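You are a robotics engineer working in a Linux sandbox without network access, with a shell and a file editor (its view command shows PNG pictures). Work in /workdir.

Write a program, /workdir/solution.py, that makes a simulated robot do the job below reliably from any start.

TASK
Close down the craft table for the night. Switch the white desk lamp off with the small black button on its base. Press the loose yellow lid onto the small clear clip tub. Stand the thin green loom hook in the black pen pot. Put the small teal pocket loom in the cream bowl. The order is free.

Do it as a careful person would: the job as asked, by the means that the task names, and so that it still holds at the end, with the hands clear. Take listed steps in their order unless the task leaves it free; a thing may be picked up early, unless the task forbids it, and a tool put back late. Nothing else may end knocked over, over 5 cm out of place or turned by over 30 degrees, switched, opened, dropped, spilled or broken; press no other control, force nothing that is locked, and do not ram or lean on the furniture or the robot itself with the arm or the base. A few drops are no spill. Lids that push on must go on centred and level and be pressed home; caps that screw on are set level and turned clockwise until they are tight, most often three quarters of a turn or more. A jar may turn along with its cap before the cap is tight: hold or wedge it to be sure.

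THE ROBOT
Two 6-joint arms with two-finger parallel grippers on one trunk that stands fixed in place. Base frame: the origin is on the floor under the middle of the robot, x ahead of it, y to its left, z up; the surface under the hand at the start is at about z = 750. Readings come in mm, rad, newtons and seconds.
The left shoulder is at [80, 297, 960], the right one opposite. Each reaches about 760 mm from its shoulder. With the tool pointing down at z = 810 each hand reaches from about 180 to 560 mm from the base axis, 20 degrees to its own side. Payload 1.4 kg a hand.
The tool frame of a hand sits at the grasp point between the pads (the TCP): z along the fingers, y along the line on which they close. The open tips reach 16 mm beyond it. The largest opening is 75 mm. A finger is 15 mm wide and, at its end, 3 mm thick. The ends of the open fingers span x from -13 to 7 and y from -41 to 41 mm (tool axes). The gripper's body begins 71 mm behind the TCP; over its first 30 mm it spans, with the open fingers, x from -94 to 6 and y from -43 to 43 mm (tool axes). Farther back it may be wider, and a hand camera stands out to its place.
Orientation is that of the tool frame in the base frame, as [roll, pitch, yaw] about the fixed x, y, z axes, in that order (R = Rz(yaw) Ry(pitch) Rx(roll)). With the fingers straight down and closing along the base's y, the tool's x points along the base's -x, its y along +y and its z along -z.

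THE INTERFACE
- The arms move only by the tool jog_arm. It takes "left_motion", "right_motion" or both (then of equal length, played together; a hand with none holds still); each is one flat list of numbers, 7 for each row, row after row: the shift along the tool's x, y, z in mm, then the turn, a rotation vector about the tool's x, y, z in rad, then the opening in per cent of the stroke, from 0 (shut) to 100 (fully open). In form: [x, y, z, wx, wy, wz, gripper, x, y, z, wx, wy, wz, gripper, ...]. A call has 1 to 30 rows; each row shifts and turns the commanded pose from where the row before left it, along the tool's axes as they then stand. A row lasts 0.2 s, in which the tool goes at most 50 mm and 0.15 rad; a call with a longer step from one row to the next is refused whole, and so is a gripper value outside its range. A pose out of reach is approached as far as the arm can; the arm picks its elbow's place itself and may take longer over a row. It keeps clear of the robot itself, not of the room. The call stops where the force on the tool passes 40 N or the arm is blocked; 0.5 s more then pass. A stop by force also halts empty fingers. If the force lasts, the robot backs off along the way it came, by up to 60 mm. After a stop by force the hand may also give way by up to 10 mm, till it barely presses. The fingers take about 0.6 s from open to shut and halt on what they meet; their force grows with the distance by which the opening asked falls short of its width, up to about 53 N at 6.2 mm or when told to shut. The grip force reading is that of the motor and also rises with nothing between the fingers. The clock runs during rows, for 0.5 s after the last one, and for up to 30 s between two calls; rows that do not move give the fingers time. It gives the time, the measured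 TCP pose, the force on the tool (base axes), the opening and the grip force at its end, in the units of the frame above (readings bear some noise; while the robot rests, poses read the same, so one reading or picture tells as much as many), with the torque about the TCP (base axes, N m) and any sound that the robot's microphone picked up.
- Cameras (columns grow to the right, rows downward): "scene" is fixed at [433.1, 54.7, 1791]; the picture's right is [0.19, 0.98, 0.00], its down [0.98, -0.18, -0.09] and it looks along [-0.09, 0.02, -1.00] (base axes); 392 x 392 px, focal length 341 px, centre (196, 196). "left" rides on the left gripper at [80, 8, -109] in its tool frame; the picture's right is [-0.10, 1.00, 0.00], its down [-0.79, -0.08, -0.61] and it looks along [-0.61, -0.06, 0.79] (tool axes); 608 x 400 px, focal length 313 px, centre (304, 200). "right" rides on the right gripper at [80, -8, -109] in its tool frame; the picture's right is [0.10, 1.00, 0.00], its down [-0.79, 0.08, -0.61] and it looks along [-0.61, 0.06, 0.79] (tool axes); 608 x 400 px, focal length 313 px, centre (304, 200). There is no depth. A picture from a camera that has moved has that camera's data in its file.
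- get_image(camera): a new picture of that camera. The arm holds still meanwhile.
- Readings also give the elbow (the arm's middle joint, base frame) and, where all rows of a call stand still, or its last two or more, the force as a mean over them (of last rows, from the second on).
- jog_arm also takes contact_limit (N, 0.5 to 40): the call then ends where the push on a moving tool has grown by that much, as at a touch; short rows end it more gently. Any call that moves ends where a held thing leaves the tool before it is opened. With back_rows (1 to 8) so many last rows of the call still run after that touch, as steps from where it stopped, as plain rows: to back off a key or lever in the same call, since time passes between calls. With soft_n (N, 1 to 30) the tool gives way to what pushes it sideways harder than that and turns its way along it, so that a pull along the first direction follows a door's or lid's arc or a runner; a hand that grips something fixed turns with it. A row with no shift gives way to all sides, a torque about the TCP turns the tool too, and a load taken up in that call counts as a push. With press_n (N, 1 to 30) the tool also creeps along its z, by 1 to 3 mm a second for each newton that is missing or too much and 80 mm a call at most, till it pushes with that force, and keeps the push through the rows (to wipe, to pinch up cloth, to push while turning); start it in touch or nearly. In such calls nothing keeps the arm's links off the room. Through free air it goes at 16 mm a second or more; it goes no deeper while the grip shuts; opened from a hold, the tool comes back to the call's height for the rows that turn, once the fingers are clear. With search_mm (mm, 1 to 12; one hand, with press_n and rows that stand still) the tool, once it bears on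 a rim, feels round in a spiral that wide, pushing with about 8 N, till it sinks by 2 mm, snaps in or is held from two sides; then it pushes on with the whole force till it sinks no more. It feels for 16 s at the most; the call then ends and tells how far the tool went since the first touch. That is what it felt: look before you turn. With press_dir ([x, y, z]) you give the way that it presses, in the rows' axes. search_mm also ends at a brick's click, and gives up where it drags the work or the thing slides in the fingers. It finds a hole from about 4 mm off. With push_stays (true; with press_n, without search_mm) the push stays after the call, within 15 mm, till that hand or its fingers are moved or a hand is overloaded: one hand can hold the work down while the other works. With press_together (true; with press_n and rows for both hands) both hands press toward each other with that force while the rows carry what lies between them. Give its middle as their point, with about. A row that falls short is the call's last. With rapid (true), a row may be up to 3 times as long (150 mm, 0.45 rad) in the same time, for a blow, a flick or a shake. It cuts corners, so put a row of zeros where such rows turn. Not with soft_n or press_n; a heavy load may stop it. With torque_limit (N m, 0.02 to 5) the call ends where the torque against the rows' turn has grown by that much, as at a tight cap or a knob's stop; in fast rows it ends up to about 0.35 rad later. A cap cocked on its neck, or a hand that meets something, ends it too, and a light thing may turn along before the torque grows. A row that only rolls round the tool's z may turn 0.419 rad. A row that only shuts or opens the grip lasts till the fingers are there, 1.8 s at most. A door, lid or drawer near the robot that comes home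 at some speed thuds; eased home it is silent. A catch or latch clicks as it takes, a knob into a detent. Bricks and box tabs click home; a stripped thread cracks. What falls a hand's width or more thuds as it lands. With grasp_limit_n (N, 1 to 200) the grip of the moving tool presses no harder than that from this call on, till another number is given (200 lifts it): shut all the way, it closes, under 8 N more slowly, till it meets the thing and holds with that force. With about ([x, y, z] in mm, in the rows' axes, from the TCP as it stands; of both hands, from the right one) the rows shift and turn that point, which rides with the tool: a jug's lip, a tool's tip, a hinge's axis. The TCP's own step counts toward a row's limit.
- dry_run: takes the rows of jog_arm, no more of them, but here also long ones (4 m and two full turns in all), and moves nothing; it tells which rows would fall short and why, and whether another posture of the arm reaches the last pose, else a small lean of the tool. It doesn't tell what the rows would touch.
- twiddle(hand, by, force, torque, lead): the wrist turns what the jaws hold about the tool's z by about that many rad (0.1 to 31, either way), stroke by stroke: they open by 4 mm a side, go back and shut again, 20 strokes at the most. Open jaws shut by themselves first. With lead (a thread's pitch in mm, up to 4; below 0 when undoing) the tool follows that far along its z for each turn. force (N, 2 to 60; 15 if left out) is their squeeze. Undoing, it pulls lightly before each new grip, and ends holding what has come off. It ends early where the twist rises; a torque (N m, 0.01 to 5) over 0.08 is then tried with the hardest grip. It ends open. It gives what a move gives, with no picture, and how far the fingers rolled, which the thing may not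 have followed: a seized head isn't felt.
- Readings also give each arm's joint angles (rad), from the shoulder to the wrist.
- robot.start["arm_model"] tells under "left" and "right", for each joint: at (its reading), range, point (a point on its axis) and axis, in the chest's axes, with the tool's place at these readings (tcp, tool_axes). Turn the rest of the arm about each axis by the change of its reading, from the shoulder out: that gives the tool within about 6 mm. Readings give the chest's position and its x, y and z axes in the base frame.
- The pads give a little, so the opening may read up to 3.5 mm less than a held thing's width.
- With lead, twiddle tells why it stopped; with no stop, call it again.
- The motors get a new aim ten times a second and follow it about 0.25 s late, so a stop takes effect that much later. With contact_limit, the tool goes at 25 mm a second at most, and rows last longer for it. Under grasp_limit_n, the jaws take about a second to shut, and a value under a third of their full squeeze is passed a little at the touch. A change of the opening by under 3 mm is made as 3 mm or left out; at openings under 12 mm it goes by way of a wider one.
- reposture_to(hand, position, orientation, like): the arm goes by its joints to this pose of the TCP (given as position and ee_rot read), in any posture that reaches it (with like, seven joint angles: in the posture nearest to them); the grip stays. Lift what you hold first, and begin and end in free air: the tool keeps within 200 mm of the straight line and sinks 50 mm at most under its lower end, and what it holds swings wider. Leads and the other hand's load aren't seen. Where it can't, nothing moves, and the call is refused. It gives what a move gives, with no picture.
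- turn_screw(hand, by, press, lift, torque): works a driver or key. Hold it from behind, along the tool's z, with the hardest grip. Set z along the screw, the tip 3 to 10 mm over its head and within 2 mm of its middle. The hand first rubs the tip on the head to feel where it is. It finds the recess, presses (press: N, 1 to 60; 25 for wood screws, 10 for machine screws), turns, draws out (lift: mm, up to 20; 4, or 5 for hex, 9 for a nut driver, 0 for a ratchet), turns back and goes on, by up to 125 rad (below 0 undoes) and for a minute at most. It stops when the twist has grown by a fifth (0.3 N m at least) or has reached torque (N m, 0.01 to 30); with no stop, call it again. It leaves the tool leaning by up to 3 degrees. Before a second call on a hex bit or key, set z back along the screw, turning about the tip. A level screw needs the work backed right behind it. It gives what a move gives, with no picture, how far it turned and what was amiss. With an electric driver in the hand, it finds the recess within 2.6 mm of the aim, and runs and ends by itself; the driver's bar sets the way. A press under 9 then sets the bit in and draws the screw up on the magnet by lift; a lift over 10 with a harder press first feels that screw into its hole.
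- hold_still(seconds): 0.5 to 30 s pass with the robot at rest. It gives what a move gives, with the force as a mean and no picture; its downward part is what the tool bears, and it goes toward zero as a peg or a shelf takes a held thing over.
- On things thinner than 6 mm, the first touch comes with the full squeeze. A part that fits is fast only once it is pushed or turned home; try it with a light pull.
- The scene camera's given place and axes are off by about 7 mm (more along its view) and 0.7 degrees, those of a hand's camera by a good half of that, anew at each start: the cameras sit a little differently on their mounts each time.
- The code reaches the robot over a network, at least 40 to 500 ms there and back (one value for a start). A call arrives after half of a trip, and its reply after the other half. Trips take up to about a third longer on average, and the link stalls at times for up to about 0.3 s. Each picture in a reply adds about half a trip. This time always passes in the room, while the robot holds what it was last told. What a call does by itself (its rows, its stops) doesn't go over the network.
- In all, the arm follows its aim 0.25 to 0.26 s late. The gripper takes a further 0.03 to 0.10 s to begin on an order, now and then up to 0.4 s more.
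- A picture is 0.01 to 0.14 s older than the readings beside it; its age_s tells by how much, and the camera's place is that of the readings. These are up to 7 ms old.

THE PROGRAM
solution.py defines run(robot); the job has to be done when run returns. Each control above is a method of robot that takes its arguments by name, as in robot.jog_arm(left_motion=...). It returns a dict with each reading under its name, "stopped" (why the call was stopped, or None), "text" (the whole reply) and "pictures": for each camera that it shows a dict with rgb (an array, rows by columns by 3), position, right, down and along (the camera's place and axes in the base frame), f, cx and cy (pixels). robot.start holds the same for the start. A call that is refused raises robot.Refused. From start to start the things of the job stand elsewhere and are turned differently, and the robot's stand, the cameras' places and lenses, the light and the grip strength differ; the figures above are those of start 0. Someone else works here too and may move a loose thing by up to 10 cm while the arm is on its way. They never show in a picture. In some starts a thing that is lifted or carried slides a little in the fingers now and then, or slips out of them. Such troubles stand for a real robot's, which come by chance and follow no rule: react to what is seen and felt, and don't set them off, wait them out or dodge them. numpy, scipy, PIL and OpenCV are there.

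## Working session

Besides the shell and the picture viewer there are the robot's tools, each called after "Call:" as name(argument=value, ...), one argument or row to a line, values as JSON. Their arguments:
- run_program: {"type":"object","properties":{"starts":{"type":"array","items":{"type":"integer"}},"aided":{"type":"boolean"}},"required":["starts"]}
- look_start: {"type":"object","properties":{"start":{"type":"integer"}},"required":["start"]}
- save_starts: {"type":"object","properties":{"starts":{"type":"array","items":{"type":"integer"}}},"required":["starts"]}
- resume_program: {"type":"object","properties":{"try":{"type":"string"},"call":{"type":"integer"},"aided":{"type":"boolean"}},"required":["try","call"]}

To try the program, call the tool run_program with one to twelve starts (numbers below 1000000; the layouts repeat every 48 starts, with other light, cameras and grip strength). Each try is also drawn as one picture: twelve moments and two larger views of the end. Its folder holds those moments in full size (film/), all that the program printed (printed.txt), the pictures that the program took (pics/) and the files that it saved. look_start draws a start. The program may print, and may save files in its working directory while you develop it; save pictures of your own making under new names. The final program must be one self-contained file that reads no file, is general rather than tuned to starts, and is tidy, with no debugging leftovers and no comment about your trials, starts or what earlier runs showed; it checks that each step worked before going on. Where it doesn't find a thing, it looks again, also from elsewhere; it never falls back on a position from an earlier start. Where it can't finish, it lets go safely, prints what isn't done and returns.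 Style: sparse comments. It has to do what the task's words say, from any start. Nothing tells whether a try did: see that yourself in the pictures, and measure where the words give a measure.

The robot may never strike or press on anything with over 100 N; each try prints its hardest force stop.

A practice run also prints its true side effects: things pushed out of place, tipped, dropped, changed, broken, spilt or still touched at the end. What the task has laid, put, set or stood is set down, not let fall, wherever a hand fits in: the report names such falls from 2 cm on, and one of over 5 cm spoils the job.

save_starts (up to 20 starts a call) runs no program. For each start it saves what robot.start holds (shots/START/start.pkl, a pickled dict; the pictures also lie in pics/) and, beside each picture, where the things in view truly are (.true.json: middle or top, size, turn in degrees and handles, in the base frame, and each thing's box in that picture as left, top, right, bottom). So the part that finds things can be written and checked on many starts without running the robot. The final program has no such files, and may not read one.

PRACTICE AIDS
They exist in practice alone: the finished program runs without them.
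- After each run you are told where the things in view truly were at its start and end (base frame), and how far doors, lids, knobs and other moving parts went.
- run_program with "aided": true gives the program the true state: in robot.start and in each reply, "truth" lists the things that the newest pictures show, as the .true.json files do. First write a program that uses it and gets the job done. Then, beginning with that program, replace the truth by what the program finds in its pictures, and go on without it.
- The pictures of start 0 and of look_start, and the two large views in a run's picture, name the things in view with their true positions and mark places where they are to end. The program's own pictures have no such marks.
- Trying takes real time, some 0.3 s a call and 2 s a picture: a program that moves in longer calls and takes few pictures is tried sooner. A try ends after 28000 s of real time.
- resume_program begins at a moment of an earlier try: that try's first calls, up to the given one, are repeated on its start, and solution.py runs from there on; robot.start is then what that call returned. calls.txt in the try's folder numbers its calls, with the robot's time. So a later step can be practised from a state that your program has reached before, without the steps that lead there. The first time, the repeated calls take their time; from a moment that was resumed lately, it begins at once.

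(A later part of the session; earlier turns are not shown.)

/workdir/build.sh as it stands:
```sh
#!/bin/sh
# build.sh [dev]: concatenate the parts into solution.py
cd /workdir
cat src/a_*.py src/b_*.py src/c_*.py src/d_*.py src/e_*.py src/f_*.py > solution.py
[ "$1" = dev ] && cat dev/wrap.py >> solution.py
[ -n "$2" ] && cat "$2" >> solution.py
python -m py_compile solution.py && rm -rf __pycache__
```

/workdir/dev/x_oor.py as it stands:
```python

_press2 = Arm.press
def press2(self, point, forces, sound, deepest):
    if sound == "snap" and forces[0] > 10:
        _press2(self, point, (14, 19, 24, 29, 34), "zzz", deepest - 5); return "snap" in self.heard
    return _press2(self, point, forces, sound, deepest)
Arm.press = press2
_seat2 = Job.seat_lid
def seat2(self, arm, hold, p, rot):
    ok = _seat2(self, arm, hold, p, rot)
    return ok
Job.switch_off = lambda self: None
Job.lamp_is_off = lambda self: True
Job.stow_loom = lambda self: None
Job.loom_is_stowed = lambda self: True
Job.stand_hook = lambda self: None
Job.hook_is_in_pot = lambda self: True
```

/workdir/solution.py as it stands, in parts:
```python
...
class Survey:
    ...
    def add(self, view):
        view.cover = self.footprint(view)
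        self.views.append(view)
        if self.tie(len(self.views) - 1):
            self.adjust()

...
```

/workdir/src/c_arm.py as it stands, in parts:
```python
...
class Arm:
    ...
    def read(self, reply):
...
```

```bash
cd /workdir; for s in 121 169; do echo == $s; grep -n -A60 "seat_lid" runs/058_start$s/log.txt | grep -A22 " press(" | cut -c1-300 | head -34; done
```

```text
== 121
149-  press(left, [ 4.82  0.   16.38], [5, 9, 14], snap, 761.30) #63
150-   mv#64 l t127 [363.8 250.5 791.2] F [-0.1 -0.4  3.8] o65.3 g23 lag [-1 22 11 39  2 -2]
151-   mv#65 l t127 [363.1 250.4 791. ] F [ 2.  -0.3  6.5] o65.3 g22 lag [-2 36 23 64  2 -3]
152-   mv#66 l t128 [360.9 250.4 789.4] F [2.  0.4 7.8] o65.3 g22 lag [ -2  52  33 101   5   0] >> None ['heard: snap']
153-   mv#67 l t129 [363.5 251.  790.7] F [ 0.7 -0.4 -0.1] o65.3 g22 lag [ 2  4 -7  8  5  0]
154-   => True 7.8s
155-  => True 31.4s
156- let_go(left, Hold(lid [-3.4  0.  16.7] tilt 28)) #67
157-  set_grip(left, 78) #67
158-   mv#68 l t130 [363.4 250.5 790.8] F [-1.1  0.6 -1.7] o74.9 g0 lag [-1  4 -7  8  2 -1]
159-  mv#69 l t132 [361.5 250.9 842.7] F [ 0.5 -0.4 -3.1] o74.9 g0 lag [ -4 -10 -10   8  -3  -6]
160-tub_is_closed() #69
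161- look(tub, [365.33 250.28   0.  ]) #69
162-  usable_arms() #69
163-   => [left, right] 0.0s
164-  mv#70 l t134 [394.2 245.1 850.2] F [-5.9  1.9  0.6] o74.9 g0 lag [  5  13 -15  10   6   1]
165-  pic 21 left ties 6 slack [ 0.  -0.5  0.3 -1.1 -0.1 -0.5]
166-  => [view] 3.5s
167- => True 3.5s
168-park_both() #71
169- mv#72 l t137 [251.9 361.2 984.3] F [ 2.8 -1.3 -0.4] o74.9 g0 lag [-7 -7 -1  9 -1 -5]
== 169
144-  press(left, [ 5.86  0.   17.23], [5, 9, 14], snap, 761.30) #58
145-   mv#59 l t129 [363.4 251.  795.3] F [ 0.8 -0.3  3.8] o65.2 g22 lag [ 0 15 13 34  3  1]
146-   mv#60 l t130 [362.2 250.9 794.8] F [ 2.3 -0.2  5.9] o65.2 g22 lag [ 0 31 22 61  4 -2]
147-   mv#61 l t130 [357.7 251.8 790.7] F [ 0.7 -0.1  8.1] o65.2 g22 lag [ 1 38 35 88  6  2] >> None ['heard: snap']
148-   mv#62 l t132 [360.  252.2 792.2] F [-1.  -2.3 -4.8] o65.2 g22 lag [  2 -10  -4  -9   3   6]
149-   => True 8.8s
150-  => True 26.6s
151- let_go(left, Hold(lid [-2.9  0.  18. ] tilt 28)) #62
152-  set_grip(left, 78) #62
153-   mv#63 l t132 [362.4 253.1 793.7] F [ 0.4  0.1 -3.3] o74.9 g0 lag [ 5 -7 -2 -4  2  8]
154-  mv#64 l t134 [361.9 253.4 848.5] F [ 0.3 -1.  -2.5] o74.9 g0 lag [ -4  -6 -11   7  -2   0]
155-tub_is_closed() #64
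156- look(tub, [365.08 250.59   0.  ]) #64
157-  usable_arms() #64
158-   => [left, right] 0.0s
159-  mv#65 l t136 [384.  253.5 850.4] F [-3.2  0.4  0.5] o74.9 g0 lag [ 3 11 -8  3  1  4]
160-  pic 21 left ties 6 slack [-0.3 -0.2  0.2 -0.9 -0.9  0.3]
161-  => [view] 4.0s
162- => True 4.1s
163-park_both() #66
164- mv#67 l t140 [251.3 362.8 984.8] F [3.  0.1 1.1] o74.9 g0 lag [ 0 -5  7  6 -2 -1]
```

```bash
cd /workdir; python - <<'EOF'
s=open('dev/x_oor.py').read()
s=s.replace('''    if sound == "snap" and forces[0] > 10:
        _press2(self, point, (14, 19, 24, 29, 34), "zzz", deepest - 5); return "snap" in self.heard
    return _press2(self, point, forces, sound, deepest)''','''    ok = _press2(self, point, forces, sound, deepest)
    if ok: _press2(self, point, (14, 19, 24, 29, 34), "zzz", deepest - 5)
    return ok''')
open('dev/x_oor.py','w').write(s)
EOF
./build.sh dev dev/x_oor.py
```

```text
(no output)
```

Call:
run_program(
  starts=[121],
)

```text
start 121: the program ran to its end; ended at 135 s after 70 calls; force stops 0; side effects: none; picture: runs/059_start121/film.png
truly, at the start (base frame, mm): desk lamp switch middle [770.0, 133.0, 772.0], slid to -0.0 (shut 0.0, open 2.0); clip tub middle [362.0, 253.0, 765.0], turned 98.0 degrees; spare loom hook middle [418.0, 77.0, 753.0], turned 143.0 degrees; pen pot top [254.0, -6.0, 754.0], turned 178.0 degrees; pocket loom middle [508.0, 83.0, 761.0], turned 99.0 degrees; sorting bowl top [346.0, -171.0, 757.0], turned -5.0 degrees; pencil middle [237.0, -33.0, 839.0], turned 59.0 degrees; pen middle [267.0, -31.0, 825.0], turned 114.0 degrees; pencil middle [270.0, 21.0, 839.0], turned -120.0 degrees; pen middle [226.0, -4.0, 825.0], turned 0.0 degrees; marker pen middle [271.0, -9.0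, 821.0], turned -75.0 degrees; pen middle [239.0, 19.0, 825.0], turned -62.0 degrees; pen pot middle [254.0, -6.0, 799.0], turned 178.0 degrees; C-clip middle [351.0, 245.0, 755.0], turned 164.0 degrees; C-clip middle [364.0, 240.0, 755.0], turned -21.0 degrees; C-clip middle [350.0, 258.0, 755.0], turned -88.0 degrees
truly, at the end (base frame, mm): desk lamp switch middle [770.0, 133.0, 772.0], slid to -0.0 (shut 0.0, open 2.0); spare loom hook middle [418.0, 77.0, 753.0], turned 143.0 degrees; pen pot top [254.0, -6.0, 754.0], turned 178.0 degrees; pocket loom middle [508.0, 83.0, 761.0], turned 99.0 degrees; sorting bowl top [346.0, -171.0, 757.0], turned -5.0 degrees; lid middle [363.0, 253.0, 778.0], turned -101.0 degrees; sorting bowl middle [346.0, -171.0, 769.0], turned -5.0 degrees; kitchen scale middle [350.0, -600.0, 759.0], turned -90.0 degrees; pen middle [267.0, -31.0, 825.0], turned 114.0 degrees; kitchen scale tare button middle [264.0, -655.0, 769.0], slid to -0.0 (shut 0.0, open 2.0); pencil middle [270.0, 21.0, 839.0], turned -120.0 degrees; pen middle [239.0, 19.0, 825.0], turned -62.0 degrees; pen middle [226.0, -4.0, 825.0], turned 0.0 degrees; marker pen middle [271.0, -9.0, 821.0], turned -75.0 degrees; pen pot middle [254.0, -6.0, 799.0], turned 178.0 degrees; loom hook middle [588.0, -392.0, 753.0], turned 48.0 degrees
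truly, parts that move: desk lamp switch slides from 0 (shut) to 2 (open) mm: -0 at the start, -0 to -0 on the way, -0 at the end; band drawer slides from 0 (shut) to 280 (open) mm: 0 at the start, 0 to 0 on the way, 0 at the end; kitchen scale tare button slides from 0 (shut) to 2 (open) mm: -0 at the start, -0 to -0 on the way, -0 at the end
All done.
```

```bash
cd /workdir; grep -A16 "zzz" runs/059_start121/log.txt | cut -c1-300
```

```text
  press(left, [ 4.24  0.   17.03], [14, 19, 24, 29, 34], zzz, 756.30) #60
   mv#61 l t124 [356.6 253.5 789.4] F [-2.3 -0.7 11. ] o65.3 g22 lag [ 1 37 27 92  2 -3]
   mv#62 l t124 [355.1 253.9 789. ] F [ 0.  -0.4 14.1] o65.3 g22 lag [  2  54  42 118   5  -1]
   mv#63 l t125 [353.3 253.1 787.9] F [-0.9  1.1 19.6] o65.3 g22 lag [ -2  71  54 150   5   0]
   mv#64 l t126 [352.4 253.  787.5] F [-0.2  0.2 20.2] o65.3 g23 lag [0 0 0 0 0 0] >> None ["left hand out of reach, approached as far as the arm can: row 1 (row 1: the arm would meet the robot's body; short by 15.0 mm and 0.052 rad)"]
   mv#65 l t127 [361.  252.1 791.5] F [-4.9  1.4  0.7] o65.3 g23 lag [   0 -101  -41 -154   -6   -3]
   => False 6.1s
  => True 23.5s
 let_go(left, Hold(lid [-4.2  0.  17. ] tilt 28)) #65
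  set_grip(left, 78) #65
   mv#66 l t128 [361.4 251.9 791.7] F [-1.1  0.6 -0.3] o74.9 g0 lag [  -1 -100  -41 -152   -7   -3]
  mv#67 l t130 [359.7 251.7 843.3] F [-0.2 -0.6 -2.1] o74.9 g0 lag [  -1 -124  -14 -153   -5   -2]
tub_is_closed() #67
 look(tub, [365.6  250.42   0.  ]) #67
  usable_arms() #67
   => [left, right] 0.0s
  mv#68 l t132 [394.1 242.7 849.8] F [-4.8  0.5  0.1] o74.9 g0 lag [   4 -147  -74  -51   10    1]
```

```bash
cd /workdir; ./build.sh; wc -l solution.py; awk 'length>120{print FILENAME": "FNR}' solution.py; python -m pyflakes solution.py 2>&1 | head; cat src/b_calib.py
```

```text
1821 solution.py
python3.13: No module named pyflakes

# ---------------------------------------------------------------- calibration

FINGER_TIP = np.array([5.3, 39.5, 16.0])
CORNERS = np.array([c for c in itertools.product((-1.0, 0, 1), repeat=3) if any(c)])
CORNERS = 1.1 * unit(CORNERS)


class ArmModel:
    """Where a hand and its camera truly are for given joint readings."""

    # joint zeros, sag, play, base shift, base lean, camera shift, camera turn
    SIGMA = np.r_[np.array([1.5, 1, 1, 3, 2, 2.5]) * DEG, [0.4 * DEG] * 3, [0.08 * DEG] * 6, [15.0] * 3,
                  [0.5 * DEG] * 2, [5.0] * 3, [0.5 * DEG] * 3]
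    USUAL = np.r_[[0.0] * 6, 0.25, 0.15, 0.5, 0.1, [0.02] * 5, [0.0] * 11] * DEG

    def __init__(self, hand, start):
        self.hand = hand
        rot = Rotation.from_euler("xyz", start[hand + "_ee_rot"]).as_matrix()
        place, axes = camera_pose(start["pictures"][hand])
        self.mount = rot.T @ (place - start[hand + "_position"]), rot.T @ axes
        self.theta = self.USUAL.copy()
        self.tips = []

    @staticmethod
    def bend(q, sense, theta):
        return theta[..., :6] + (theta[..., 6:9] * burden(q)) @ np.eye(6)[1:4] - theta[..., 9:15] * sense

    def base(self, theta):
        return shoulder(self.hand) + theta[..., 15:18], turn(0, theta[..., 18]) @ turn(1, theta[..., 19])

    def frames(self, q, sense=0.0, theta=None):
        theta = self.theta if theta is None else theta
        origin, lean = self.base(theta)
        return [(origin + apply(lean, p - shoulder(self.hand)), lean @ rot)
                for p, rot in links(self.hand, q + self.bend(q, sense, theta))]

    def tool(self, q, sense=0.0, theta=None):
        return self.frames(q, sense, theta)[-1]

    def eye(self, theta=None):
        """The camera's place and axes in the tool frame."""
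        theta = self.theta if theta is None else theta
        twist = turn(0, theta[..., 23]) @ turn(1, theta[..., 24]) @ turn(2, theta[..., 25])
        return self.mount[0] + theta[..., 20:23], twist @ self.mount[1]

    def camera(self, q, sense=0.0, theta=None):
        (p, rot), (place, axes) = self.tool(q, sense, theta), self.eye(theta)
        return p + apply(rot, place), rot @ axes

    def joints(self, p, rot, sense=0.0):
        """The readings at which the tool truly has this pose."""
        origin, lean = self.base(self.theta)
        true = inverse(self.hand, shoulder(self.hand) + (p - origin) @ lean, lean.T @ rot)
        return true - self.bend(true - self.theta[:6], sense, self.theta)

    def tip_misfit(self, theta):
        place, axes = self.eye(theta)
        out = [np.zeros(theta.shape[:-1] + (0,))]
        for tip, ray in self.tips:
            seen = apply(np.swapaxes(axes, -1, -2), tip - place)
            out.append((seen[..., :2] / seen[..., 2:] - ray[:2]) / 0.0015)
        return np.concatenate(out, axis=-1)


def camera_pose(picture):
    axes = np.array([picture["right"], picture["down"], picture["along"]]).T
    return np.array(picture["position"], float), Rotation.from_matrix(axes).as_matrix()


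class View:
    """One picture with the pose of its camera."""

    def __init__(self, picture, hand=None, q=None, sense=None):
        self.rgb, self.hand, self.q, self.sense = picture["rgb"], hand, q, sense
        self.f, self.centre = picture["f"], np.array([picture["cx"], picture["cy"]]) - 0.5
        self.place, self.axes = camera_pose(picture)
        self.size = self.rgb.shape[1::-1]
        self.free = np.ones(self.rgb.shape[:2], np.uint8)
        self.slack = np.zeros(6)
        self.ties = 0

    def project(self, points):
        local = (points - self.place) @ self.axes
        return local[..., :2] / np.maximum(local[..., 2:], 1.0) * self.f + self.centre

    def local_rays(self, pixels):
        flat = (pixels - self.centre) / self.f
        return np.concatenate([flat, np.ones_like(flat[..., :1])], axis=-1)

    def rays(self, pixels):
        return self.local_rays(pixels) @ self.axes.T

    def on_plane(self, pixels, z):
        rays = self.rays(pixels)
        return self.place + rays * (z - self.place[2]) / np.minimum(rays[..., 2:], -0.02)

    def sees(self, points):
        return sample(self.free, self.project(points)) > 0.5

    def hide(self, points, grow):
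        hull = cv2.convexHull(np.clip(self.project(points), -5000, 5000).astype(np.int32))
        cv2.fillConvexPoly(self.free, hull, 0)
        cv2.polylines(self.free, [hull], True, 0, 2 * grow)

    def hide_balls(self, balls):
        for ball in balls:
            depth = (ball[:3] - self.place) @ self.axes[:, 2]
            if depth > 1.5 * ball[3]:
                self.hide(ball[:3] + ball[3] * CORNERS, 3)

    def from_above(self, image, box, step, z=TABLE):
        """The image laid onto a level plane (columns along x, rows along y), and where it counts."""
        x0, y0, x1, y1 = box
        size = int((x1 - x0) / step), int((y1 - y0) / step)
        lens = np.array([[self.f, 0, self.centre[0]], [0, self.f, self.centre[1]], [0, 0, 1]])
        warp = lens @ self.axes.T @ np.c_[np.eye(3)[:, :2] * step, [x0, y0, z] - self.place]
        flags = cv2.INTER_LINEAR | cv2.WARP_INVERSE_MAP
        flat = cv2.warpPerspective(image, warp, size, flags=flags, borderMode=cv2.BORDER_REPLICATE)
        valid = cv2.warpPerspective(self.free, warp, size, flags=cv2.WARP_INVERSE_MAP) > 0
        depth = warp[2, 0] * np.arange(size[0]) + warp[2, 1] * np.arange(size[1])[:, None] + warp[2, 2]
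        return flat, valid & (depth > 20), depth

    def grain(self, box):
        """Band-passed top view of the bare table."""
        soft = blur(self.rgb, 2.0)
        colour = soft / (soft.sum(axis=2, keepdims=True) + 30)
        # The table is grey like the fingers; the floor, which may fill most of the picture, is not.
        warmth, shown = colour[..., 0] - colour[..., 2], self.free > 0
        grey = colour[::6, ::6][(shown & (warmth < np.median(warmth[~shown]) + 0.055))[::6, ::6]]
        usual = np.median(grey, axis=0) if len(grey) else 0
        dark = soft.sum(axis=2) < 0.3 * np.median(soft.sum(axis=2)[shown])
        tinted = ((norm(colour - usual) > 0.04) | dark).astype(np.float32)
        gray = np.log(blur(self.rgb.mean(axis=2), np.clip(130 / (self.place[2] - TABLE), 0.3, 1.2)) + 10)
        flat, valid, depth = self.from_above(np.dstack([gray, tinted]), box, 1.0)
        band = blur(flat[..., 0], 1.2) - blur(flat[..., 0], 5.0)
        bad = ~valid | (flat[..., 1] > 0.5) | (np.abs(band) > 0.055) | (depth > 480)
        good = cv2.dilate(bad.astype(np.uint8), np.ones((9, 9), np.uint8)) == 0
        return band * good, good


def blur(image, sigma):
    return cv2.GaussianBlur(image.astype(np.float32), (0, 0), float(sigma))


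def sample(image, pixels):
    """Bilinear values at pixels; 0 outside the image."""
    at = np.nan_to_num(np.clip(pixels, -9, 9999)).reshape(1, -1, 2).astype(np.float32)
    parts = [cv2.remap(np.asarray(image, np.float32), at[:, i:i + 30000], None, cv2.INTER_LINEAR)[0]
             for i in range(0, at.shape[1], 30000)]
    return np.concatenate(parts).reshape(pixels.shape[:-1] + image.shape[2:])


def vertex(a, b, c):
    """Offset of the top of a parabola through three values."""
    return 0.5 * (a - c) / np.minimum(a - 2 * b + c, -1e-9)


def match_grain(first, second, reach, half=20):
    """Pairs of places at which two top views show the same patch of table."""
    (a, good_a), (b, good_b) = first, second
    cover = cv2.blur((good_a & good_b).astype(np.float32), (2 * half, 2 * half))
    edge = half + reach
    spots = np.argwhere(cover[edge:-edge:12, edge:-edge:12] > 0.8) * 12 + edge
    pairs = []
    for y, x in spots[np.linspace(0, len(spots) - 1, min(len(spots), 70)).astype(int)]:
        window = b[y - edge:y + edge + 1, x - edge:x + edge + 1]
        fit = cv2.matchTemplate(window, a[y - half:y + half + 1, x - half:x + half + 1], cv2.TM_CCORR_NORMED)
        j, i = np.unravel_index(fit[1:-1, 1:-1].argmax(), (2 * reach - 1,) * 2)
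        if fit[j + 1, i + 1] > 0.33 and fit[j + 1, i + 1] >= fit[j:j + 3, i:i + 3].max():
            dx, dy = i + vertex(*fit[j + 1, i:i + 3]), j + vertex(*fit[j:j + 3, i + 1])
            pairs.append([x, y, x + dx + 1 - reach, y + dy + 1 - reach])
    if len(pairs) < 10:
        return None
    pairs = np.array(pairs, np.float32)
    warp, agree = cv2.estimateAffine2D(pairs[:, :2].copy(), pairs[:, 2:].copy(), ransacReprojThreshold=1.5)
    if warp is None or agree.sum() < 9 or np.abs(warp[:, :2] - np.eye(2)).max() > 0.2:
        return None
    pairs = pairs[agree[:, 0] > 0]
    return pairs if norm(np.ptp(pairs[:, :2], axis=0)) > 55 else None


def find_tip(gray, guess):
    """Pixel of the end of a finger that points up in the picture."""
    x0, y0 = int(guess[0]) - 28, int(guess[1]) - 32
    big = cv2.resize(gray[y0:y0 + 72, x0:x0 + 56], None, fx=4, fy=4, interpolation=cv2.INTER_CUBIC)
    dark, lit = np.percentile(big[-40:], 15), np.median(big[:60])
    for _ in range(2):
        count, labels = cv2.connectedComponents((big < (dark + lit) / 2).astype(np.uint8))
        if count < 2:
            return None
        ys, xs = np.nonzero(labels == 1 + np.bincount(labels[-1], minlength=count)[1:].argmax())
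        top = ys.min()
        x = int(xs[ys < top + 8].mean())
        if not (16 <= top < 250 and 12 <= x < 212):
            return None
        dark, lit = big[top + 16:top + 28, x - 6:x + 6].mean(), np.median(big[top - 16:top - 8, x - 12:x + 12])
    cap = xs[ys < top + 10]
    if lit < 1.3 * dark or not 16 < np.ptp(cap) < 48:
        return None
    top = np.mean([ys[xs == int(cap.mean()) + d].min() for d in range(-3, 4)])
    return np.array([x0 + (cap.mean() + 0.5) / 4, y0 + top / 4]) - 0.5


class Survey:
    """All hand pictures, tied together by the table's grain, and the arm models that fit them."""

    SLACK = 0.1 * DEG
    BOX = np.array([140, -700, 900, 700])

    def __init__(self, start):
        self.models = {hand: ArmModel(hand, start) for hand in HANDS}
        self.views, self.ties = [], []
        self.grid = np.array([[x, y, TABLE] for x in range(150, 900, 20) for y in range(-690, 700, 20)])

    def footprint(self, view):
        return view.sees(self.grid) & ((self.grid - view.place) @ view.axes[:, 2] < 480)

    def add(self, view):
        view.cover = self.footprint(view)
        self.views.append(view)
        if self.tie(len(self.views) - 1):
            self.adjust()

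    def tie(self, i):
        view = self.views[i]
        if view.cover.sum() < 12:
            return False
        seen = self.grid[view.cover, :2]
        box = np.r_[seen.min(axis=0) - 70, seen.max(axis=0) + 70]
        own, found = view.grain(box), False
        done = {a + b - i for a, b, _, _ in self.ties if i in (a, b)} | {i}
        for hand, wanted in ((view.hand, 4), (OTHER[view.hand], 2)):
            shared = [((v.cover & view.cover).sum(), j) for j, v in enumerate(self.views)
                      if v.hand == hand and j not in done]
            known = sum({self.views[a].hand, self.views[b].hand} == {hand, view.hand} for a, b, _, _ in self.ties)
            for cells, j in sorted(shared, reverse=True)[:wanted]:
                other = self.views[j]
                pairs = match_grain(own, other.grain(box), 14 if known > 8 else 48) if cells >= 12 else None
                if pairs is not None:
                    a, b = (np.c_[pairs[:, k:k + 2] + box[:2], np.full(len(pairs), TABLE)] for k in (0, 2))
                    self.ties.append((i, j, view.local_rays(view.project(a)), other.local_rays(other.project(b))))
                    view.ties, other.ties, found = view.ties + 1, other.ties + 1, True
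        return found

    def retie(self):
        """Match everything anew, now that the pictures are nearly in place."""
        for i, view in enumerate(self.views):
            view.cover = self.footprint(view)
            kept = [tie for tie in self.ties if tie[0] != i]
            for _, j, _, _ in (tie for tie in self.ties if tie[0] == i):
                view.ties, self.views[j].ties = view.ties - 1, self.views[j].ties - 1
            self.ties = kept
            self.tie(i)
        self.adjust()

    def find_fingers(self, hand):
        """Pin the camera to the open fingers, which stand still in all its pictures."""
        model, views = self.models[hand], [v for v in self.views if v.hand == hand]
        gray = np.percentile([v.rgb.mean(axis=2) for v in views], 60, axis=0).astype(np.float32)
        place, axes = model.eye()
        model.tips = []
        for tip in FINGER_TIP * [1, -1, 1], FINGER_TIP:
            local = (tip - place) @ axes
            pixel = find_tip(gray, local[:2] / local[2] * views[0].f + views[0].centre)
            if pixel is not None:
                model.tips.append((tip, views[0].local_rays(pixel)))

    def place_views(self):
        """Set the camera poses; give their derivatives by model terms and joint slack."""
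        terms = len(ArmModel.SIGMA)
        slope = np.zeros((6 * len(self.views), 2 * terms + 6 * len(self.views)))
        nudge = 1e-3 * np.r_[np.zeros((1, terms + 6)), np.diag(np.r_[ArmModel.SIGMA, [self.SLACK] * 6])]
        for i, view in enumerate(self.views):
            model, first = self.models[view.hand], HANDS.index(view.hand) * terms
            q, theta = view.q + view.slack + nudge[:, terms:], model.theta + nudge[:, :terms]
            place, axes = model.camera(q, view.sense, theta)
            view.place, view.axes = place[0], axes[0]
            change = 1e3 * np.hstack([place[1:] - place[0], log_rot(axes[1:] @ axes[0].T)]).T
            slope[6 * i:6 * i + 6, first:first + terms] = change[:, :terms]
            slope[6 * i:6 * i + 6, 2 * terms + 6 * i:2 * terms + 6 * i + 6] = change[:, terms:]
        return slope

    def tie_terms(self, i, j, rays_a, rays_b):
        """Misfit of matched rays on the table and its derivative by both camera poses."""
        spots, slopes, heights = [], [], []
        for view, rays in (self.views[i], rays_a), (self.views[j], rays_b):
            rays, height = rays @ view.axes.T, view.place[2] - TABLE
            arm = rays * (-height / rays[:, 2:])
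            drop = np.eye(3)[:2] - (arm[:, :2] / arm[:, 2:])[:, :, None] * UP
            spots.append(view.place[:2] + arm[:, :2])
            slopes.append(np.concatenate([drop, np.cross(arm[:, None], drop)], axis=2))
            heights.append(height)
        misfit, slope = spots[0] - spots[1], np.concatenate([slopes[0], -slopes[1]], axis=2)
        slope[:, :, [2, 8]] -= misfit[:, :, None] / sum(heights)
        sigma = 0.0014 * sum(heights)
        return misfit / sigma, slope / sigma

    def adjust(self):
        terms, models = len(ArmModel.SIGMA), [self.models[hand] for hand in HANDS]
        for sweep in range(8):
            slope = self.place_views()
            normal, pull = np.zeros((len(slope),) * 2), np.zeros(len(slope))
            for i, j, rays_a, rays_b in self.ties:
                misfit, change = self.tie_terms(i, j, rays_a, rays_b)
                weight = 1 / (1 + (misfit ** 2).sum(axis=1) / (1 + 100 * 0.3 ** sweep))
                rows = np.r_[6 * i:6 * i + 6, 6 * j:6 * j + 6]
                weighted = (change * weight[:, None, None]).reshape(-1, 12).T
                normal[np.ix_(rows, rows)] += weighted @ change.reshape(-1, 12)
                pull[rows] += weighted @ misfit.ravel()
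            state = np.concatenate([(m.theta - m.USUAL) / m.SIGMA for m in models]
                                   + [v.slack / self.SLACK for v in self.views])
            normal, pull = slope.T @ normal @ slope + np.eye(len(state)), slope.T @ pull + state
            for k, model in enumerate(models):
                misfit = model.tip_misfit(model.theta + 1e-3 * np.r_[np.zeros((1, terms)), np.diag(model.SIGMA)])
                change, own = 1e3 * (misfit[1:] - misfit[0]), slice(k * terms, (k + 1) * terms)
                normal[own, own] += change @ change.T
                pull[own] += change @ misfit[0]
            step = np.linalg.solve(normal, pull)
            for k, model in enumerate(models):
                model.theta = model.theta - step[k * terms:(k + 1) * terms] * model.SIGMA
            for view, part in zip(self.views, step[2 * terms:].reshape(-1, 6)):
                view.slack = view.slack - part * self.SLACK
        self.place_views()
```

```bash
cd /workdir; cat src/d_see.py
```

```text
# ---------------------------------------------------------------- finding things

HUES = {"lid": (19, 36), "loom": (74, 96), "hook": (46, 68)}
# Round things: radius and height of the bright line at the rim, and how well it must show.
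RIMS = {"tub": (28.4, 779.0, 0.33), "bowl": (50.7, 786.0, 0.42), "lamp": (82.0, 765.0, 0.2)}
TABLE_BOX = np.array([100.0, -640, 960, 600])
HOOK_LENGTH, HOOK_RADIUS = 128.0, 3.3
BUTTON_TOP, BUTTON_OUT = 775.0, 53.5
POT_FLOOR, MARKER_TOP, PENCIL_TOP, PENCILS_APART = 754.0, 889.0, 925.0, 86.0


def circle(radius, z, count=48):
    angles = np.linspace(0, 2 * np.pi, count, endpoint=False)
    return np.c_[radius * np.cos(angles), radius * np.sin(angles), np.full(count, z)]


SHAPES = {"lid": np.r_[circle(31.8, 0.9), circle(32.1, 7.7), circle(31.3, 8.8)],
          "loom": np.concatenate([circle(r, z, 12) + [x, y, 0] for x in (-26.4, 26.4) for y in (-12.5, 12.5)
                                  for r, z in ((4.2, 2.5), (4.2, 5.9), (3.0, 7.4))]),
          "button": np.r_[circle(7.3, -4.8, 20), circle(7.3, -0.7, 20), circle(6.5, 0, 20)]}


def hued(view, kind, leeway=0):
    """Saturation wherever the picture has a thing's hue."""
    hue, saturation, value = cv2.split(cv2.cvtColor(cv2.GaussianBlur(view.rgb, (0, 0), 0.6), cv2.COLOR_RGB2HSV))
    low, high = HUES[kind]
    return saturation * ((hue >= low - leeway) & (hue <= high + leeway) & (value > 25) & (view.free > 0))


def reddish(view):
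    r, g, b = np.moveaxis(blur(view.rgb, 0.6), 2, 0)
    return np.clip(10 * (r - g - 1.5 * np.abs(g - b)) / (r + 15) - 0.5, 0, 1)


def darkish(view):
    gray = view.rgb.mean(axis=2)
    return np.clip(1.6 - 2 * gray / np.median(gray[view.free > 0]), 0, 1)


def gaudy(view):
    return np.ptp(view.rgb, axis=2) > 0.3 * view.rgb.max(axis=2) + 8


def coloured(view, kind):
    """Masks of the patches that have a thing's colour, with their sheen and glare, largest first."""
    saturation, green = hued(view, kind), view.rgb[..., 1]
    _, labels, stats, _ = cv2.connectedComponentsWithStats((saturation > 50).astype(np.uint8))
    for label in 1 + np.argsort(-stats[1:, 4])[:5]:
        patch = labels == label
        level = np.percentile(saturation[patch], 70)
        if stats[label, 4] >= 30 and level > 68:
            patch &= saturation > 0.5 * level
            corners = cv2.convexHull(np.argwhere(patch)[:, ::-1].astype(np.int32))
            hull = cv2.fillConvexPoly(np.zeros_like(view.free), corners, 1) & view.free
            near = cv2.dilate(hull, np.ones((13, 13), np.uint8)) > 0
            sheen = near & (hued(view, kind, 6) > max(0.33 * level, 50)) & (green > 1.15 * np.median(green[patch]))
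            yield patch | sheen | (hull > 0) & (green > 235)


def table_top(view, box, places):
    """Where a top view has the colour that prevails between these places on the table."""
    soft = blur(view.rgb, 1.0)
    colour = soft / (soft.sum(axis=2, keepdims=True) + 30)
    between = [at_height(a + t * (b - a), TABLE) for a, b in itertools.combinations(places, 2) for t in (0.3, 0.5, 0.7)]
    usual = np.median(sample(colour, view.project(np.array(between))), axis=0)
    apart, valid, _ = view.from_above(norm(colour - usual), box, 1.0)
    return valid & (apart < 0.04)


def uncut(view, width):
    return cv2.erode(view.free, np.ones((width, width), np.uint8), borderValue=0, borderType=cv2.BORDER_CONSTANT) > 0


def rim_points(view, patch):
    """The patch's outline, less the parts where something cuts it off."""
    hull = cv2.convexHull(np.argwhere(patch)[:, ::-1].astype(np.int32))
    outline = max(cv2.findContours(patch.astype(np.uint8), cv2.RETR_EXTERNAL, cv2.CHAIN_APPROX_NONE)[0], key=len)[:, 0]
    outline = outline[uncut(view, 5)[outline[:, 1], outline[:, 0]]].astype(float)
    return outline[beyond(outline, hull[:, 0].astype(float)) > -2.5] if len(hull) > 2 else outline[:0]


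def beyond(pixels, corners):
    """How far each pixel lies outside the convex hull of corners."""
    hull = corners[cv2.convexHull(corners.astype(np.float32), returnPoints=False)[:, 0]]
    normals = unit((np.roll(hull, -1, axis=0) - hull) @ [[0, -1], [1, 0]] + 1e-12)
    return (pixels @ normals.T - (hull * normals).sum(axis=1)).max(axis=1)


def fit_outline(view, patch, shape, guess, spread):
    """The parameters at which the solid shape(parameters) looks like the patch, with a weight; or None."""
    points = rim_points(view, patch)
    if len(points) < 20:
        return None

    def misfit(x):
        return np.r_[beyond(points, view.project(shape(guess + x[1:] * spread))) - 0.2 * x[0], x]

    fit = least_squares(misfit, np.zeros(len(guess) + 1), loss="soft_l1", f_scale=0.7, max_nfev=30)
    found = guess + fit.x[1:] * spread
    hull = cv2.convexHull(np.round(np.clip(view.project(shape(found)), -3000, 3000)).astype(np.int32))
    seen = cv2.fillConvexPoly(np.zeros_like(view.free), hull, 1) & view.free > 0
    area = max(cv2.contourArea(hull), 1)
    share, overlap = seen.sum() / area, (seen & patch).sum() / (seen | patch).sum()
    error = np.percentile(np.abs(fit.fun[:len(points)]), 70)
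    good = overlap > 0.7 and share > 0.3 and error < 0.6 + 0.012 * np.sqrt(area) and abs(fit.x[0]) < 8
    return (found, min(share, 1) ** 3 * area) if good else None


def spot_flat(view, kind, z=TABLE):
    """Sightings (x, y, heading, weight) of the lid or the loom lying at height z."""
    for patch in coloured(view, kind):
        spots = view.on_plane(np.argwhere(patch)[:, ::-1], z + 6)[:, :2]
        (x, y), (a, b), angle = cv2.minAreaRect(spots.astype(np.float32))
        if not 25 < max(a, b) < 110 or min(a, b) < 15:
            continue
        angle = angle * DEG + (a < b) * np.pi / 2
        fits = [fit_outline(view, patch, lambda p: SHAPES[kind] @ turn(2, p[2]).T + [p[0], p[1], z],
                            np.array([x, y, angle + extra]), np.array([30, 30, 1.0 * (kind == "loom")]))
                for extra in ([0, np.pi / 2] if kind == "loom" and max(a, b) < 58 else [0])]
        yield from ([*fit[0], fit[1]] for fit in fits if fit)


def rods(view, origin, normal):
    """Green rods as they would lie in a plane: their two ends, the thick one first, and which are cut off."""
    clear, chroma = uncut(view, 7), np.ptp(view.rgb, axis=2) / (view.rgb.max(axis=2) + 10.0)
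    for patch in coloured(view, "hook"):
        rays = view.rays(np.argwhere(patch)[:, ::-1])
        if np.abs(unit(rays) @ normal).min() < 0.25:
            continue
        points = view.place + rays * ((origin - view.place) @ normal / (rays @ normal))[:, None]
        weight = chroma[patch] * norm(points - view.place) ** 2
        middle = np.average(points, axis=0, weights=weight)
        axes = np.linalg.svd((points - middle) * np.sqrt(weight)[:, None], full_matrices=False)[2]
        along, across = axes[:2] @ (points - middle).T
        low, high = along.min(), along.max()
        if 35 < high - low < HOOK_LENGTH + 12 and 0.9 < across.std() < 4.5:
            fifth = (high - low) / 5
            order = [0, 1] if weight[along < low + fifth].sum() > weight[along > high - fifth].sum() else [1, 0]
            cut = np.array([not clear[patch][end].all() for end in (along < low + 4, along > high - 4)])
            yield (middle + np.outer([low, high], axes[0]))[order], cut[order]


def spot_hook(view, near=None):
    """Sightings (x, y, heading, weight) of the hook's butt; its last known pose helps where only a part shows."""
    for ends, cut in rods(view, (TABLE + HOOK_RADIUS) * UP, UP):
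        length = norm(ends[1] - ends[0])
        if cut.any() or length < HOOK_LENGTH - 28:
            if near is None:
                continue
            if (ends[1] - ends[0]) @ heading(near[2]) < 0:
                ends, cut = ends[::-1], cut[::-1]
            way, known = unit(ends[1] - ends[0]), at_height(near, ends[0, 2])
            if cut[0] or norm(ends[0] - known) > 10:
                ends[0] += way * min((known - ends[0]) @ way, 0)
            if norm(ends[0] - known) > 10 or way @ heading(near[2]) < 0.98:
                continue
        yield [*ends[0, :2], bearing(ends[1] - ends[0]), (length * view.f / norm(ends[0] - view.place)) ** 2]


def consensus(sightings, period):
    """The mean of the best attested group of sightings, as (x, y, heading)."""
    if not sightings:
        return None
    sightings = np.array(sightings)
    close = cdist(sightings[:, :2], sightings[:, :2]) < 12
    group = sightings[close[(close @ sightings[:, 3] ** 0.25).argmax()]]
    mean = np.sum(group[:, 3] * np.exp(2j * np.pi * group[:, 2] / period))
    return np.r_[np.average(group[:, :2], axis=0, weights=group[:, 3]), np.angle(mean) * period / (2 * np.pi)]


def correlate(image, kernel):
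    return cv2.filter2D(image.astype(np.float32), -1, kernel.astype(np.float32), borderType=cv2.BORDER_CONSTANT)


def mean_map(views, feature, box, step, z):
    """Top view of a feature of the pictures, averaged over those that see each place."""
    total, weight = 0, 0
    for view in views:
        flat, valid, depth = view.from_above(feature(view).astype(np.float32), box, step, z)
        valid &= depth < 600
        total, weight = total + flat * valid, weight + valid
    return total / (weight + 0.3)


def ring_map(views, kind, box, step):
    """For each place in the box, how well a bright ring of the thing's size shows around it (1 at best)."""
    radius, z, _ = RIMS[kind]
    span = np.arange(-int(radius / step) - 4, int(radius / step) + 5)
    x, y = np.meshgrid(span, span)
    band = np.exp(-0.5 * ((np.hypot(x, y) - radius / step) / 0.8) ** 2)
    band, double = band / band.sum(), 2 * np.arctan2(y, x)
    total, weight = 0, 0
    for view in views:
        width = np.clip((view.place[2] - z) / view.f * 1.1, 0.7 * step, 3)
        flat, valid, depth = view.from_above(np.log(blur(view.rgb.mean(axis=2), 0.5) + 15), box, step, z)
        flat = blur(flat, width / step)
        xx, xy, yy = (cv2.Sobel(flat, -1, i, 2 - i) * (width / step) ** 2 / 4 for i in (2, 1, 0))
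        valid = cv2.erode((valid & (depth < 620)).astype(np.uint8), np.ones((5, 5), np.uint8))
        strength = valid / (np.sqrt(xx ** 2 + 2 * xy ** 2 + yy ** 2) + 0.004)
        score = -(correlate(0.25 * (xx + yy) * strength, band)
                  + correlate(0.75 * (xx - yy) * strength, band * np.cos(double))
                  + correlate(1.5 * xy * strength, band * np.sin(double)))
        trust = (300 / np.maximum(depth, 150)) ** 2
        total, weight = total + trust * score, weight + trust * correlate(valid, band)
    rings = total / (weight + 0.35)
    if kind == "tub":
        rings *= np.clip(1 - 2 * blur(mean_map(views, gaudy, box, step, z), 10 / step), 0, 1)
    return rings


def peaks(image, box, step, count, apart):
    """The highest tops of a top view, as (x, y, height)."""
    rest, found = image[1:-1, 1:-1].copy(), []
    for _ in range(count):
        j, i = np.array(np.unravel_index(rest.argmax(), rest.shape)) + 1
        shift = np.clip([vertex(*image[j, i - 1:i + 2]), vertex(*image[j - 1:j + 2, i])], -1, 1)
        found.append(np.r_[box[:2] + step * (shift + [i, j]), image[j, i]])
        cv2.circle(rest, (int(i - 1), int(j - 1)), int(apart / step), -9, -1)
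    return found


def around(p, reach):
    return np.r_[p[:2] - reach, p[:2] + reach]


def measure_ring(views, kind, near):
    box, step = around(near, RIMS[kind][0] + 40), RIMS[kind][0] / 56
    x, y, score = peaks(ring_map(views, kind, box, step), box, step, 1, 5)[0]
    return np.array([x, y, 0.0]) if score > RIMS[kind][2] else None


def measure_pot(views, near):
    """The pot's middle, the red cap of its marker and the erasers of its two pencils, as x, y in a row."""
    box = around(near, 85)
    cap = peaks(blur(mean_map(views, reddish, box, 1, MARKER_TOP - 2), 5), box, 1, 1, 5)[0]
    tips = peaks(blur(mean_map(views, reddish, box, 1, PENCIL_TOP - 4), 2.5), box, 1, 12, 10)
    score, a, b = max(((a[2] * b[2] * np.exp(-((norm(a[:2] - b[:2]) - PENCILS_APART) / 14) ** 2
                                              - ((norm((a + b)[:2] / 2 - cap[:2]) - 16) / 12) ** 2), a, b)
                       for a, b in itertools.combinations(tips, 2)), key=lambda pair: pair[0])
    return np.r_[(a + b)[:2] / 2, cap[:2], a[:2], b[:2]] if cap[2] > 0.5 and score > 0.15 else None


def dark_spot(view):
    gray = blur(view.rgb.mean(axis=2), 0.6)
    return np.clip(2 - 3 * gray / (cv2.morphologyEx(gray, cv2.MORPH_CLOSE, np.ones((45, 45), np.uint8)) + 1), 0, 1)


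def measure_lamp(views, near):
    """The button's place and the heading from it to the middle of the lamp's base."""
    base = measure_ring(views, "lamp", near)
    if base is None:
        return None
    box = around(base, 70)
    spots = blur(mean_map(views, dark_spot, box, 1, BUTTON_TOP - 2), 4)
    spots = spots - blur(spots, 10)
    spots[np.abs(np.hypot(*(np.indices(spots.shape) - 70)) - BUTTON_OUT) > 9] = 0
    button = peaks(spots, box, 1, 1, 5)[0]
    return np.r_[button[:2], bearing(base - button)] if button[2] > 0.15 else None


def measure_button(view, near):
    def shape(x):
        return SHAPES["button"] * [1, 1, x[2]] + [x[0], x[1], BUTTON_TOP]

    dark = (dark_spot(view) > 0.5) & (view.free > 0)
    _, labels, stats, centres = cv2.connectedComponentsWithStats(dark.astype(np.uint8))
    spots = view.on_plane(centres, BUTTON_TOP - 2)[:, :2]
    for label in np.flatnonzero((norm(spots - near[:2]) < 25) & (stats[:, 4] > 40) & (stats[:, 4] < 2500)):
        fit = fit_outline(view, labels == label, shape, np.r_[spots[label], 1], np.array([20, 20, 0.4]))
        if fit:
            return np.r_[fit[0][:2], near[2]]
    return None


def measure(views, kind, near, known=None):
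    """A thing's pose from pictures of the place near, or None."""
    if kind == "hook":
        return consensus([seen for view in views for seen in spot_hook(view, known)], 2 * np.pi)
    if kind in HUES:
        return consensus([seen for view in views for seen in spot_flat(view, kind)], np.pi)
    if kind == "pot":
        return measure_pot(views, near)
    return measure_lamp(views, near) if kind == "lamp" else measure_ring(views, kind, near)


def middle(kind, pose):
    return pose[:2] + {"hook": HOOK_LENGTH / 2, "lamp": BUTTON_OUT}.get(kind, 0) * heading(pose[2])[:2]


def hints(views, kind, box=TABLE_BOX):
    """Places where a thing may be, the likeliest first."""
    step, first = 1.5, []
    if kind in HUES:
        pose = measure(views, kind, None)
        first = [] if pose is None else [middle(kind, pose)]
        image, least = blur(mean_map(views, lambda view: hued(view, kind) > 80, box, step, TABLE + 6), 12), 0.03
    elif kind == "pot":
        caps, walls = mean_map(views, reddish, box, step, MARKER_TOP - 2), mean_map(views, darkish, box, step, 800)
        image, least = blur(caps, 3) * blur(walls, 10), 0.15
    else:
        image, least = ring_map(views, kind, box, step), 0.45 * RIMS[kind][2]
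    return first + [top[:2] for top in peaks(image, box, step, 3, 50) if top[2] > least]
```

```bash
cd /workdir; python - <<'EOF'
import ast, re, collections
src = open('solution.py').read(); tree = ast.parse(src)
words = collections.Counter(re.findall(r"[A-Za-z_]\w*", src))
names = set()
for n in ast.walk(tree):
    if isinstance(n, (ast.FunctionDef, ast.ClassDef)): names.add(n.name)
    if isinstance(n, ast.Name) and isinstance(n.ctx, ast.Store): names.add(n.id)
    if isinstance(n, ast.Attribute) and isinstance(n.ctx, ast.Store): names.add(n.attr)
    if isinstance(n, ast.arg): names.add(n.arg)
print("used once:", sorted(n for n in names if words[n] < 2))
for f in ast.walk(tree):
    if isinstance(f, ast.FunctionDef):
        st = {n.id for n in ast.walk(f) if isinstance(n, ast.Name) and isinstance(n.ctx, ast.Store)} | {a.arg for a in f.args.args}
        ld = {n.id for n in ast.walk(f) if isinstance(n, ast.Name) and isinstance(n.ctx, ast.Load)}
        if st - ld - {"_", "self"}: print(f.name, st - ld - {"_", "self"})
EOF
grep -n "open(\|pickle\|truth\|print(\|import " solution.py; grep -n "#" solution.py | grep -v "# -----" | cut -c1-150
```

```text
used once: ['BOX', 'run']
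6:import copy
7:import itertools
8:import re
10:import cv2
11:import numpy as np
12:from scipy.optimize import least_squares
13:from scipy.spatial.distance import cdist
14:from scipy.spatial.transform import Rotation
367:    def footprint(self, view):
371:        view.cover = self.footprint(view)
400:            view.cover = self.footprint(view)
1800:        print(f"Setback: {trouble}.")
1821:    print("Not done: " + "; ".join(steps) if steps else "All done.")
31:# The elbow is straight at 0.24, and can't be steered well near that.
163:    # joint zeros, sag, play, base shift, base lean, camera shift, camera turn
279:        # The table is grey like the fingers; the floor, which may fill most of the picture, is not.
485:# Balls (x, y, z, radius) that fill the links, each in its own frame.
662:            # An aim that stays far from the tool makes the robot stop, so such a push is kept short.
668:                # The robot keeps the nearest aim that it can take, so the push is still on.
687:        # Where a thing's post is left out, its finer parts count instead.
689:        # Until they are found, the pot may stand anywhere and the lamp's shade hang anywhere far out.
708:        # The fingertips may touch the table.
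718:            # The robot keeps off its own frame as if the fingers were open, and goes by its readings.
790:# Round things: radius and height of the bright line at the rim, and how well it must show.
1092:# A thing's pose and a hold are both (position, axes); the hold is the tool's pose in the thing's frame.
1144:    # Where there is no room on one side, the closing fingers draw the hook to the other.
1169:    # The hook's lower part goes down the gap across from the marker.
1273:            # The flat of a finger may cling to what it presses, so its edge is preferred.
1285:# Poses for a sweep over the table: distance from the shoulder, swing, tilt, lean and roll in degrees.
1290:# Height and distance for a close look; radius and top as an obstacle.
1367:        # An arm that has seen little of the table has to look farther out.
1379:        # The tall things bar the way to the others as long as they may be anywhere.
1726:        # The soft wrist draws the fingertip back a little as it presses with its edge.
```

```bash
cd /workdir; sed -i '/^    BOX = np.array(\[140, -700, 900, 700\])$/d' src/b_calib.py; ./build.sh; grep -n "BOX" solution.py; tail -5 solution.py; md5sum solution.py
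```

```text
791:TABLE_BOX = np.array([100.0, -640, 960, 600])
1075:def hints(views, kind, box=TABLE_BOX):
            for name, (step, check) in list(steps.items()):
                if any(job.attempt(step, check) for _ in range(3)):
                    del steps[name]
    insist(job.park_both)
    print("Not done: " + "; ".join(steps) if steps else "All done.")
bc9345b134701478a7a48ddcbb61d0d1  solution.py
```

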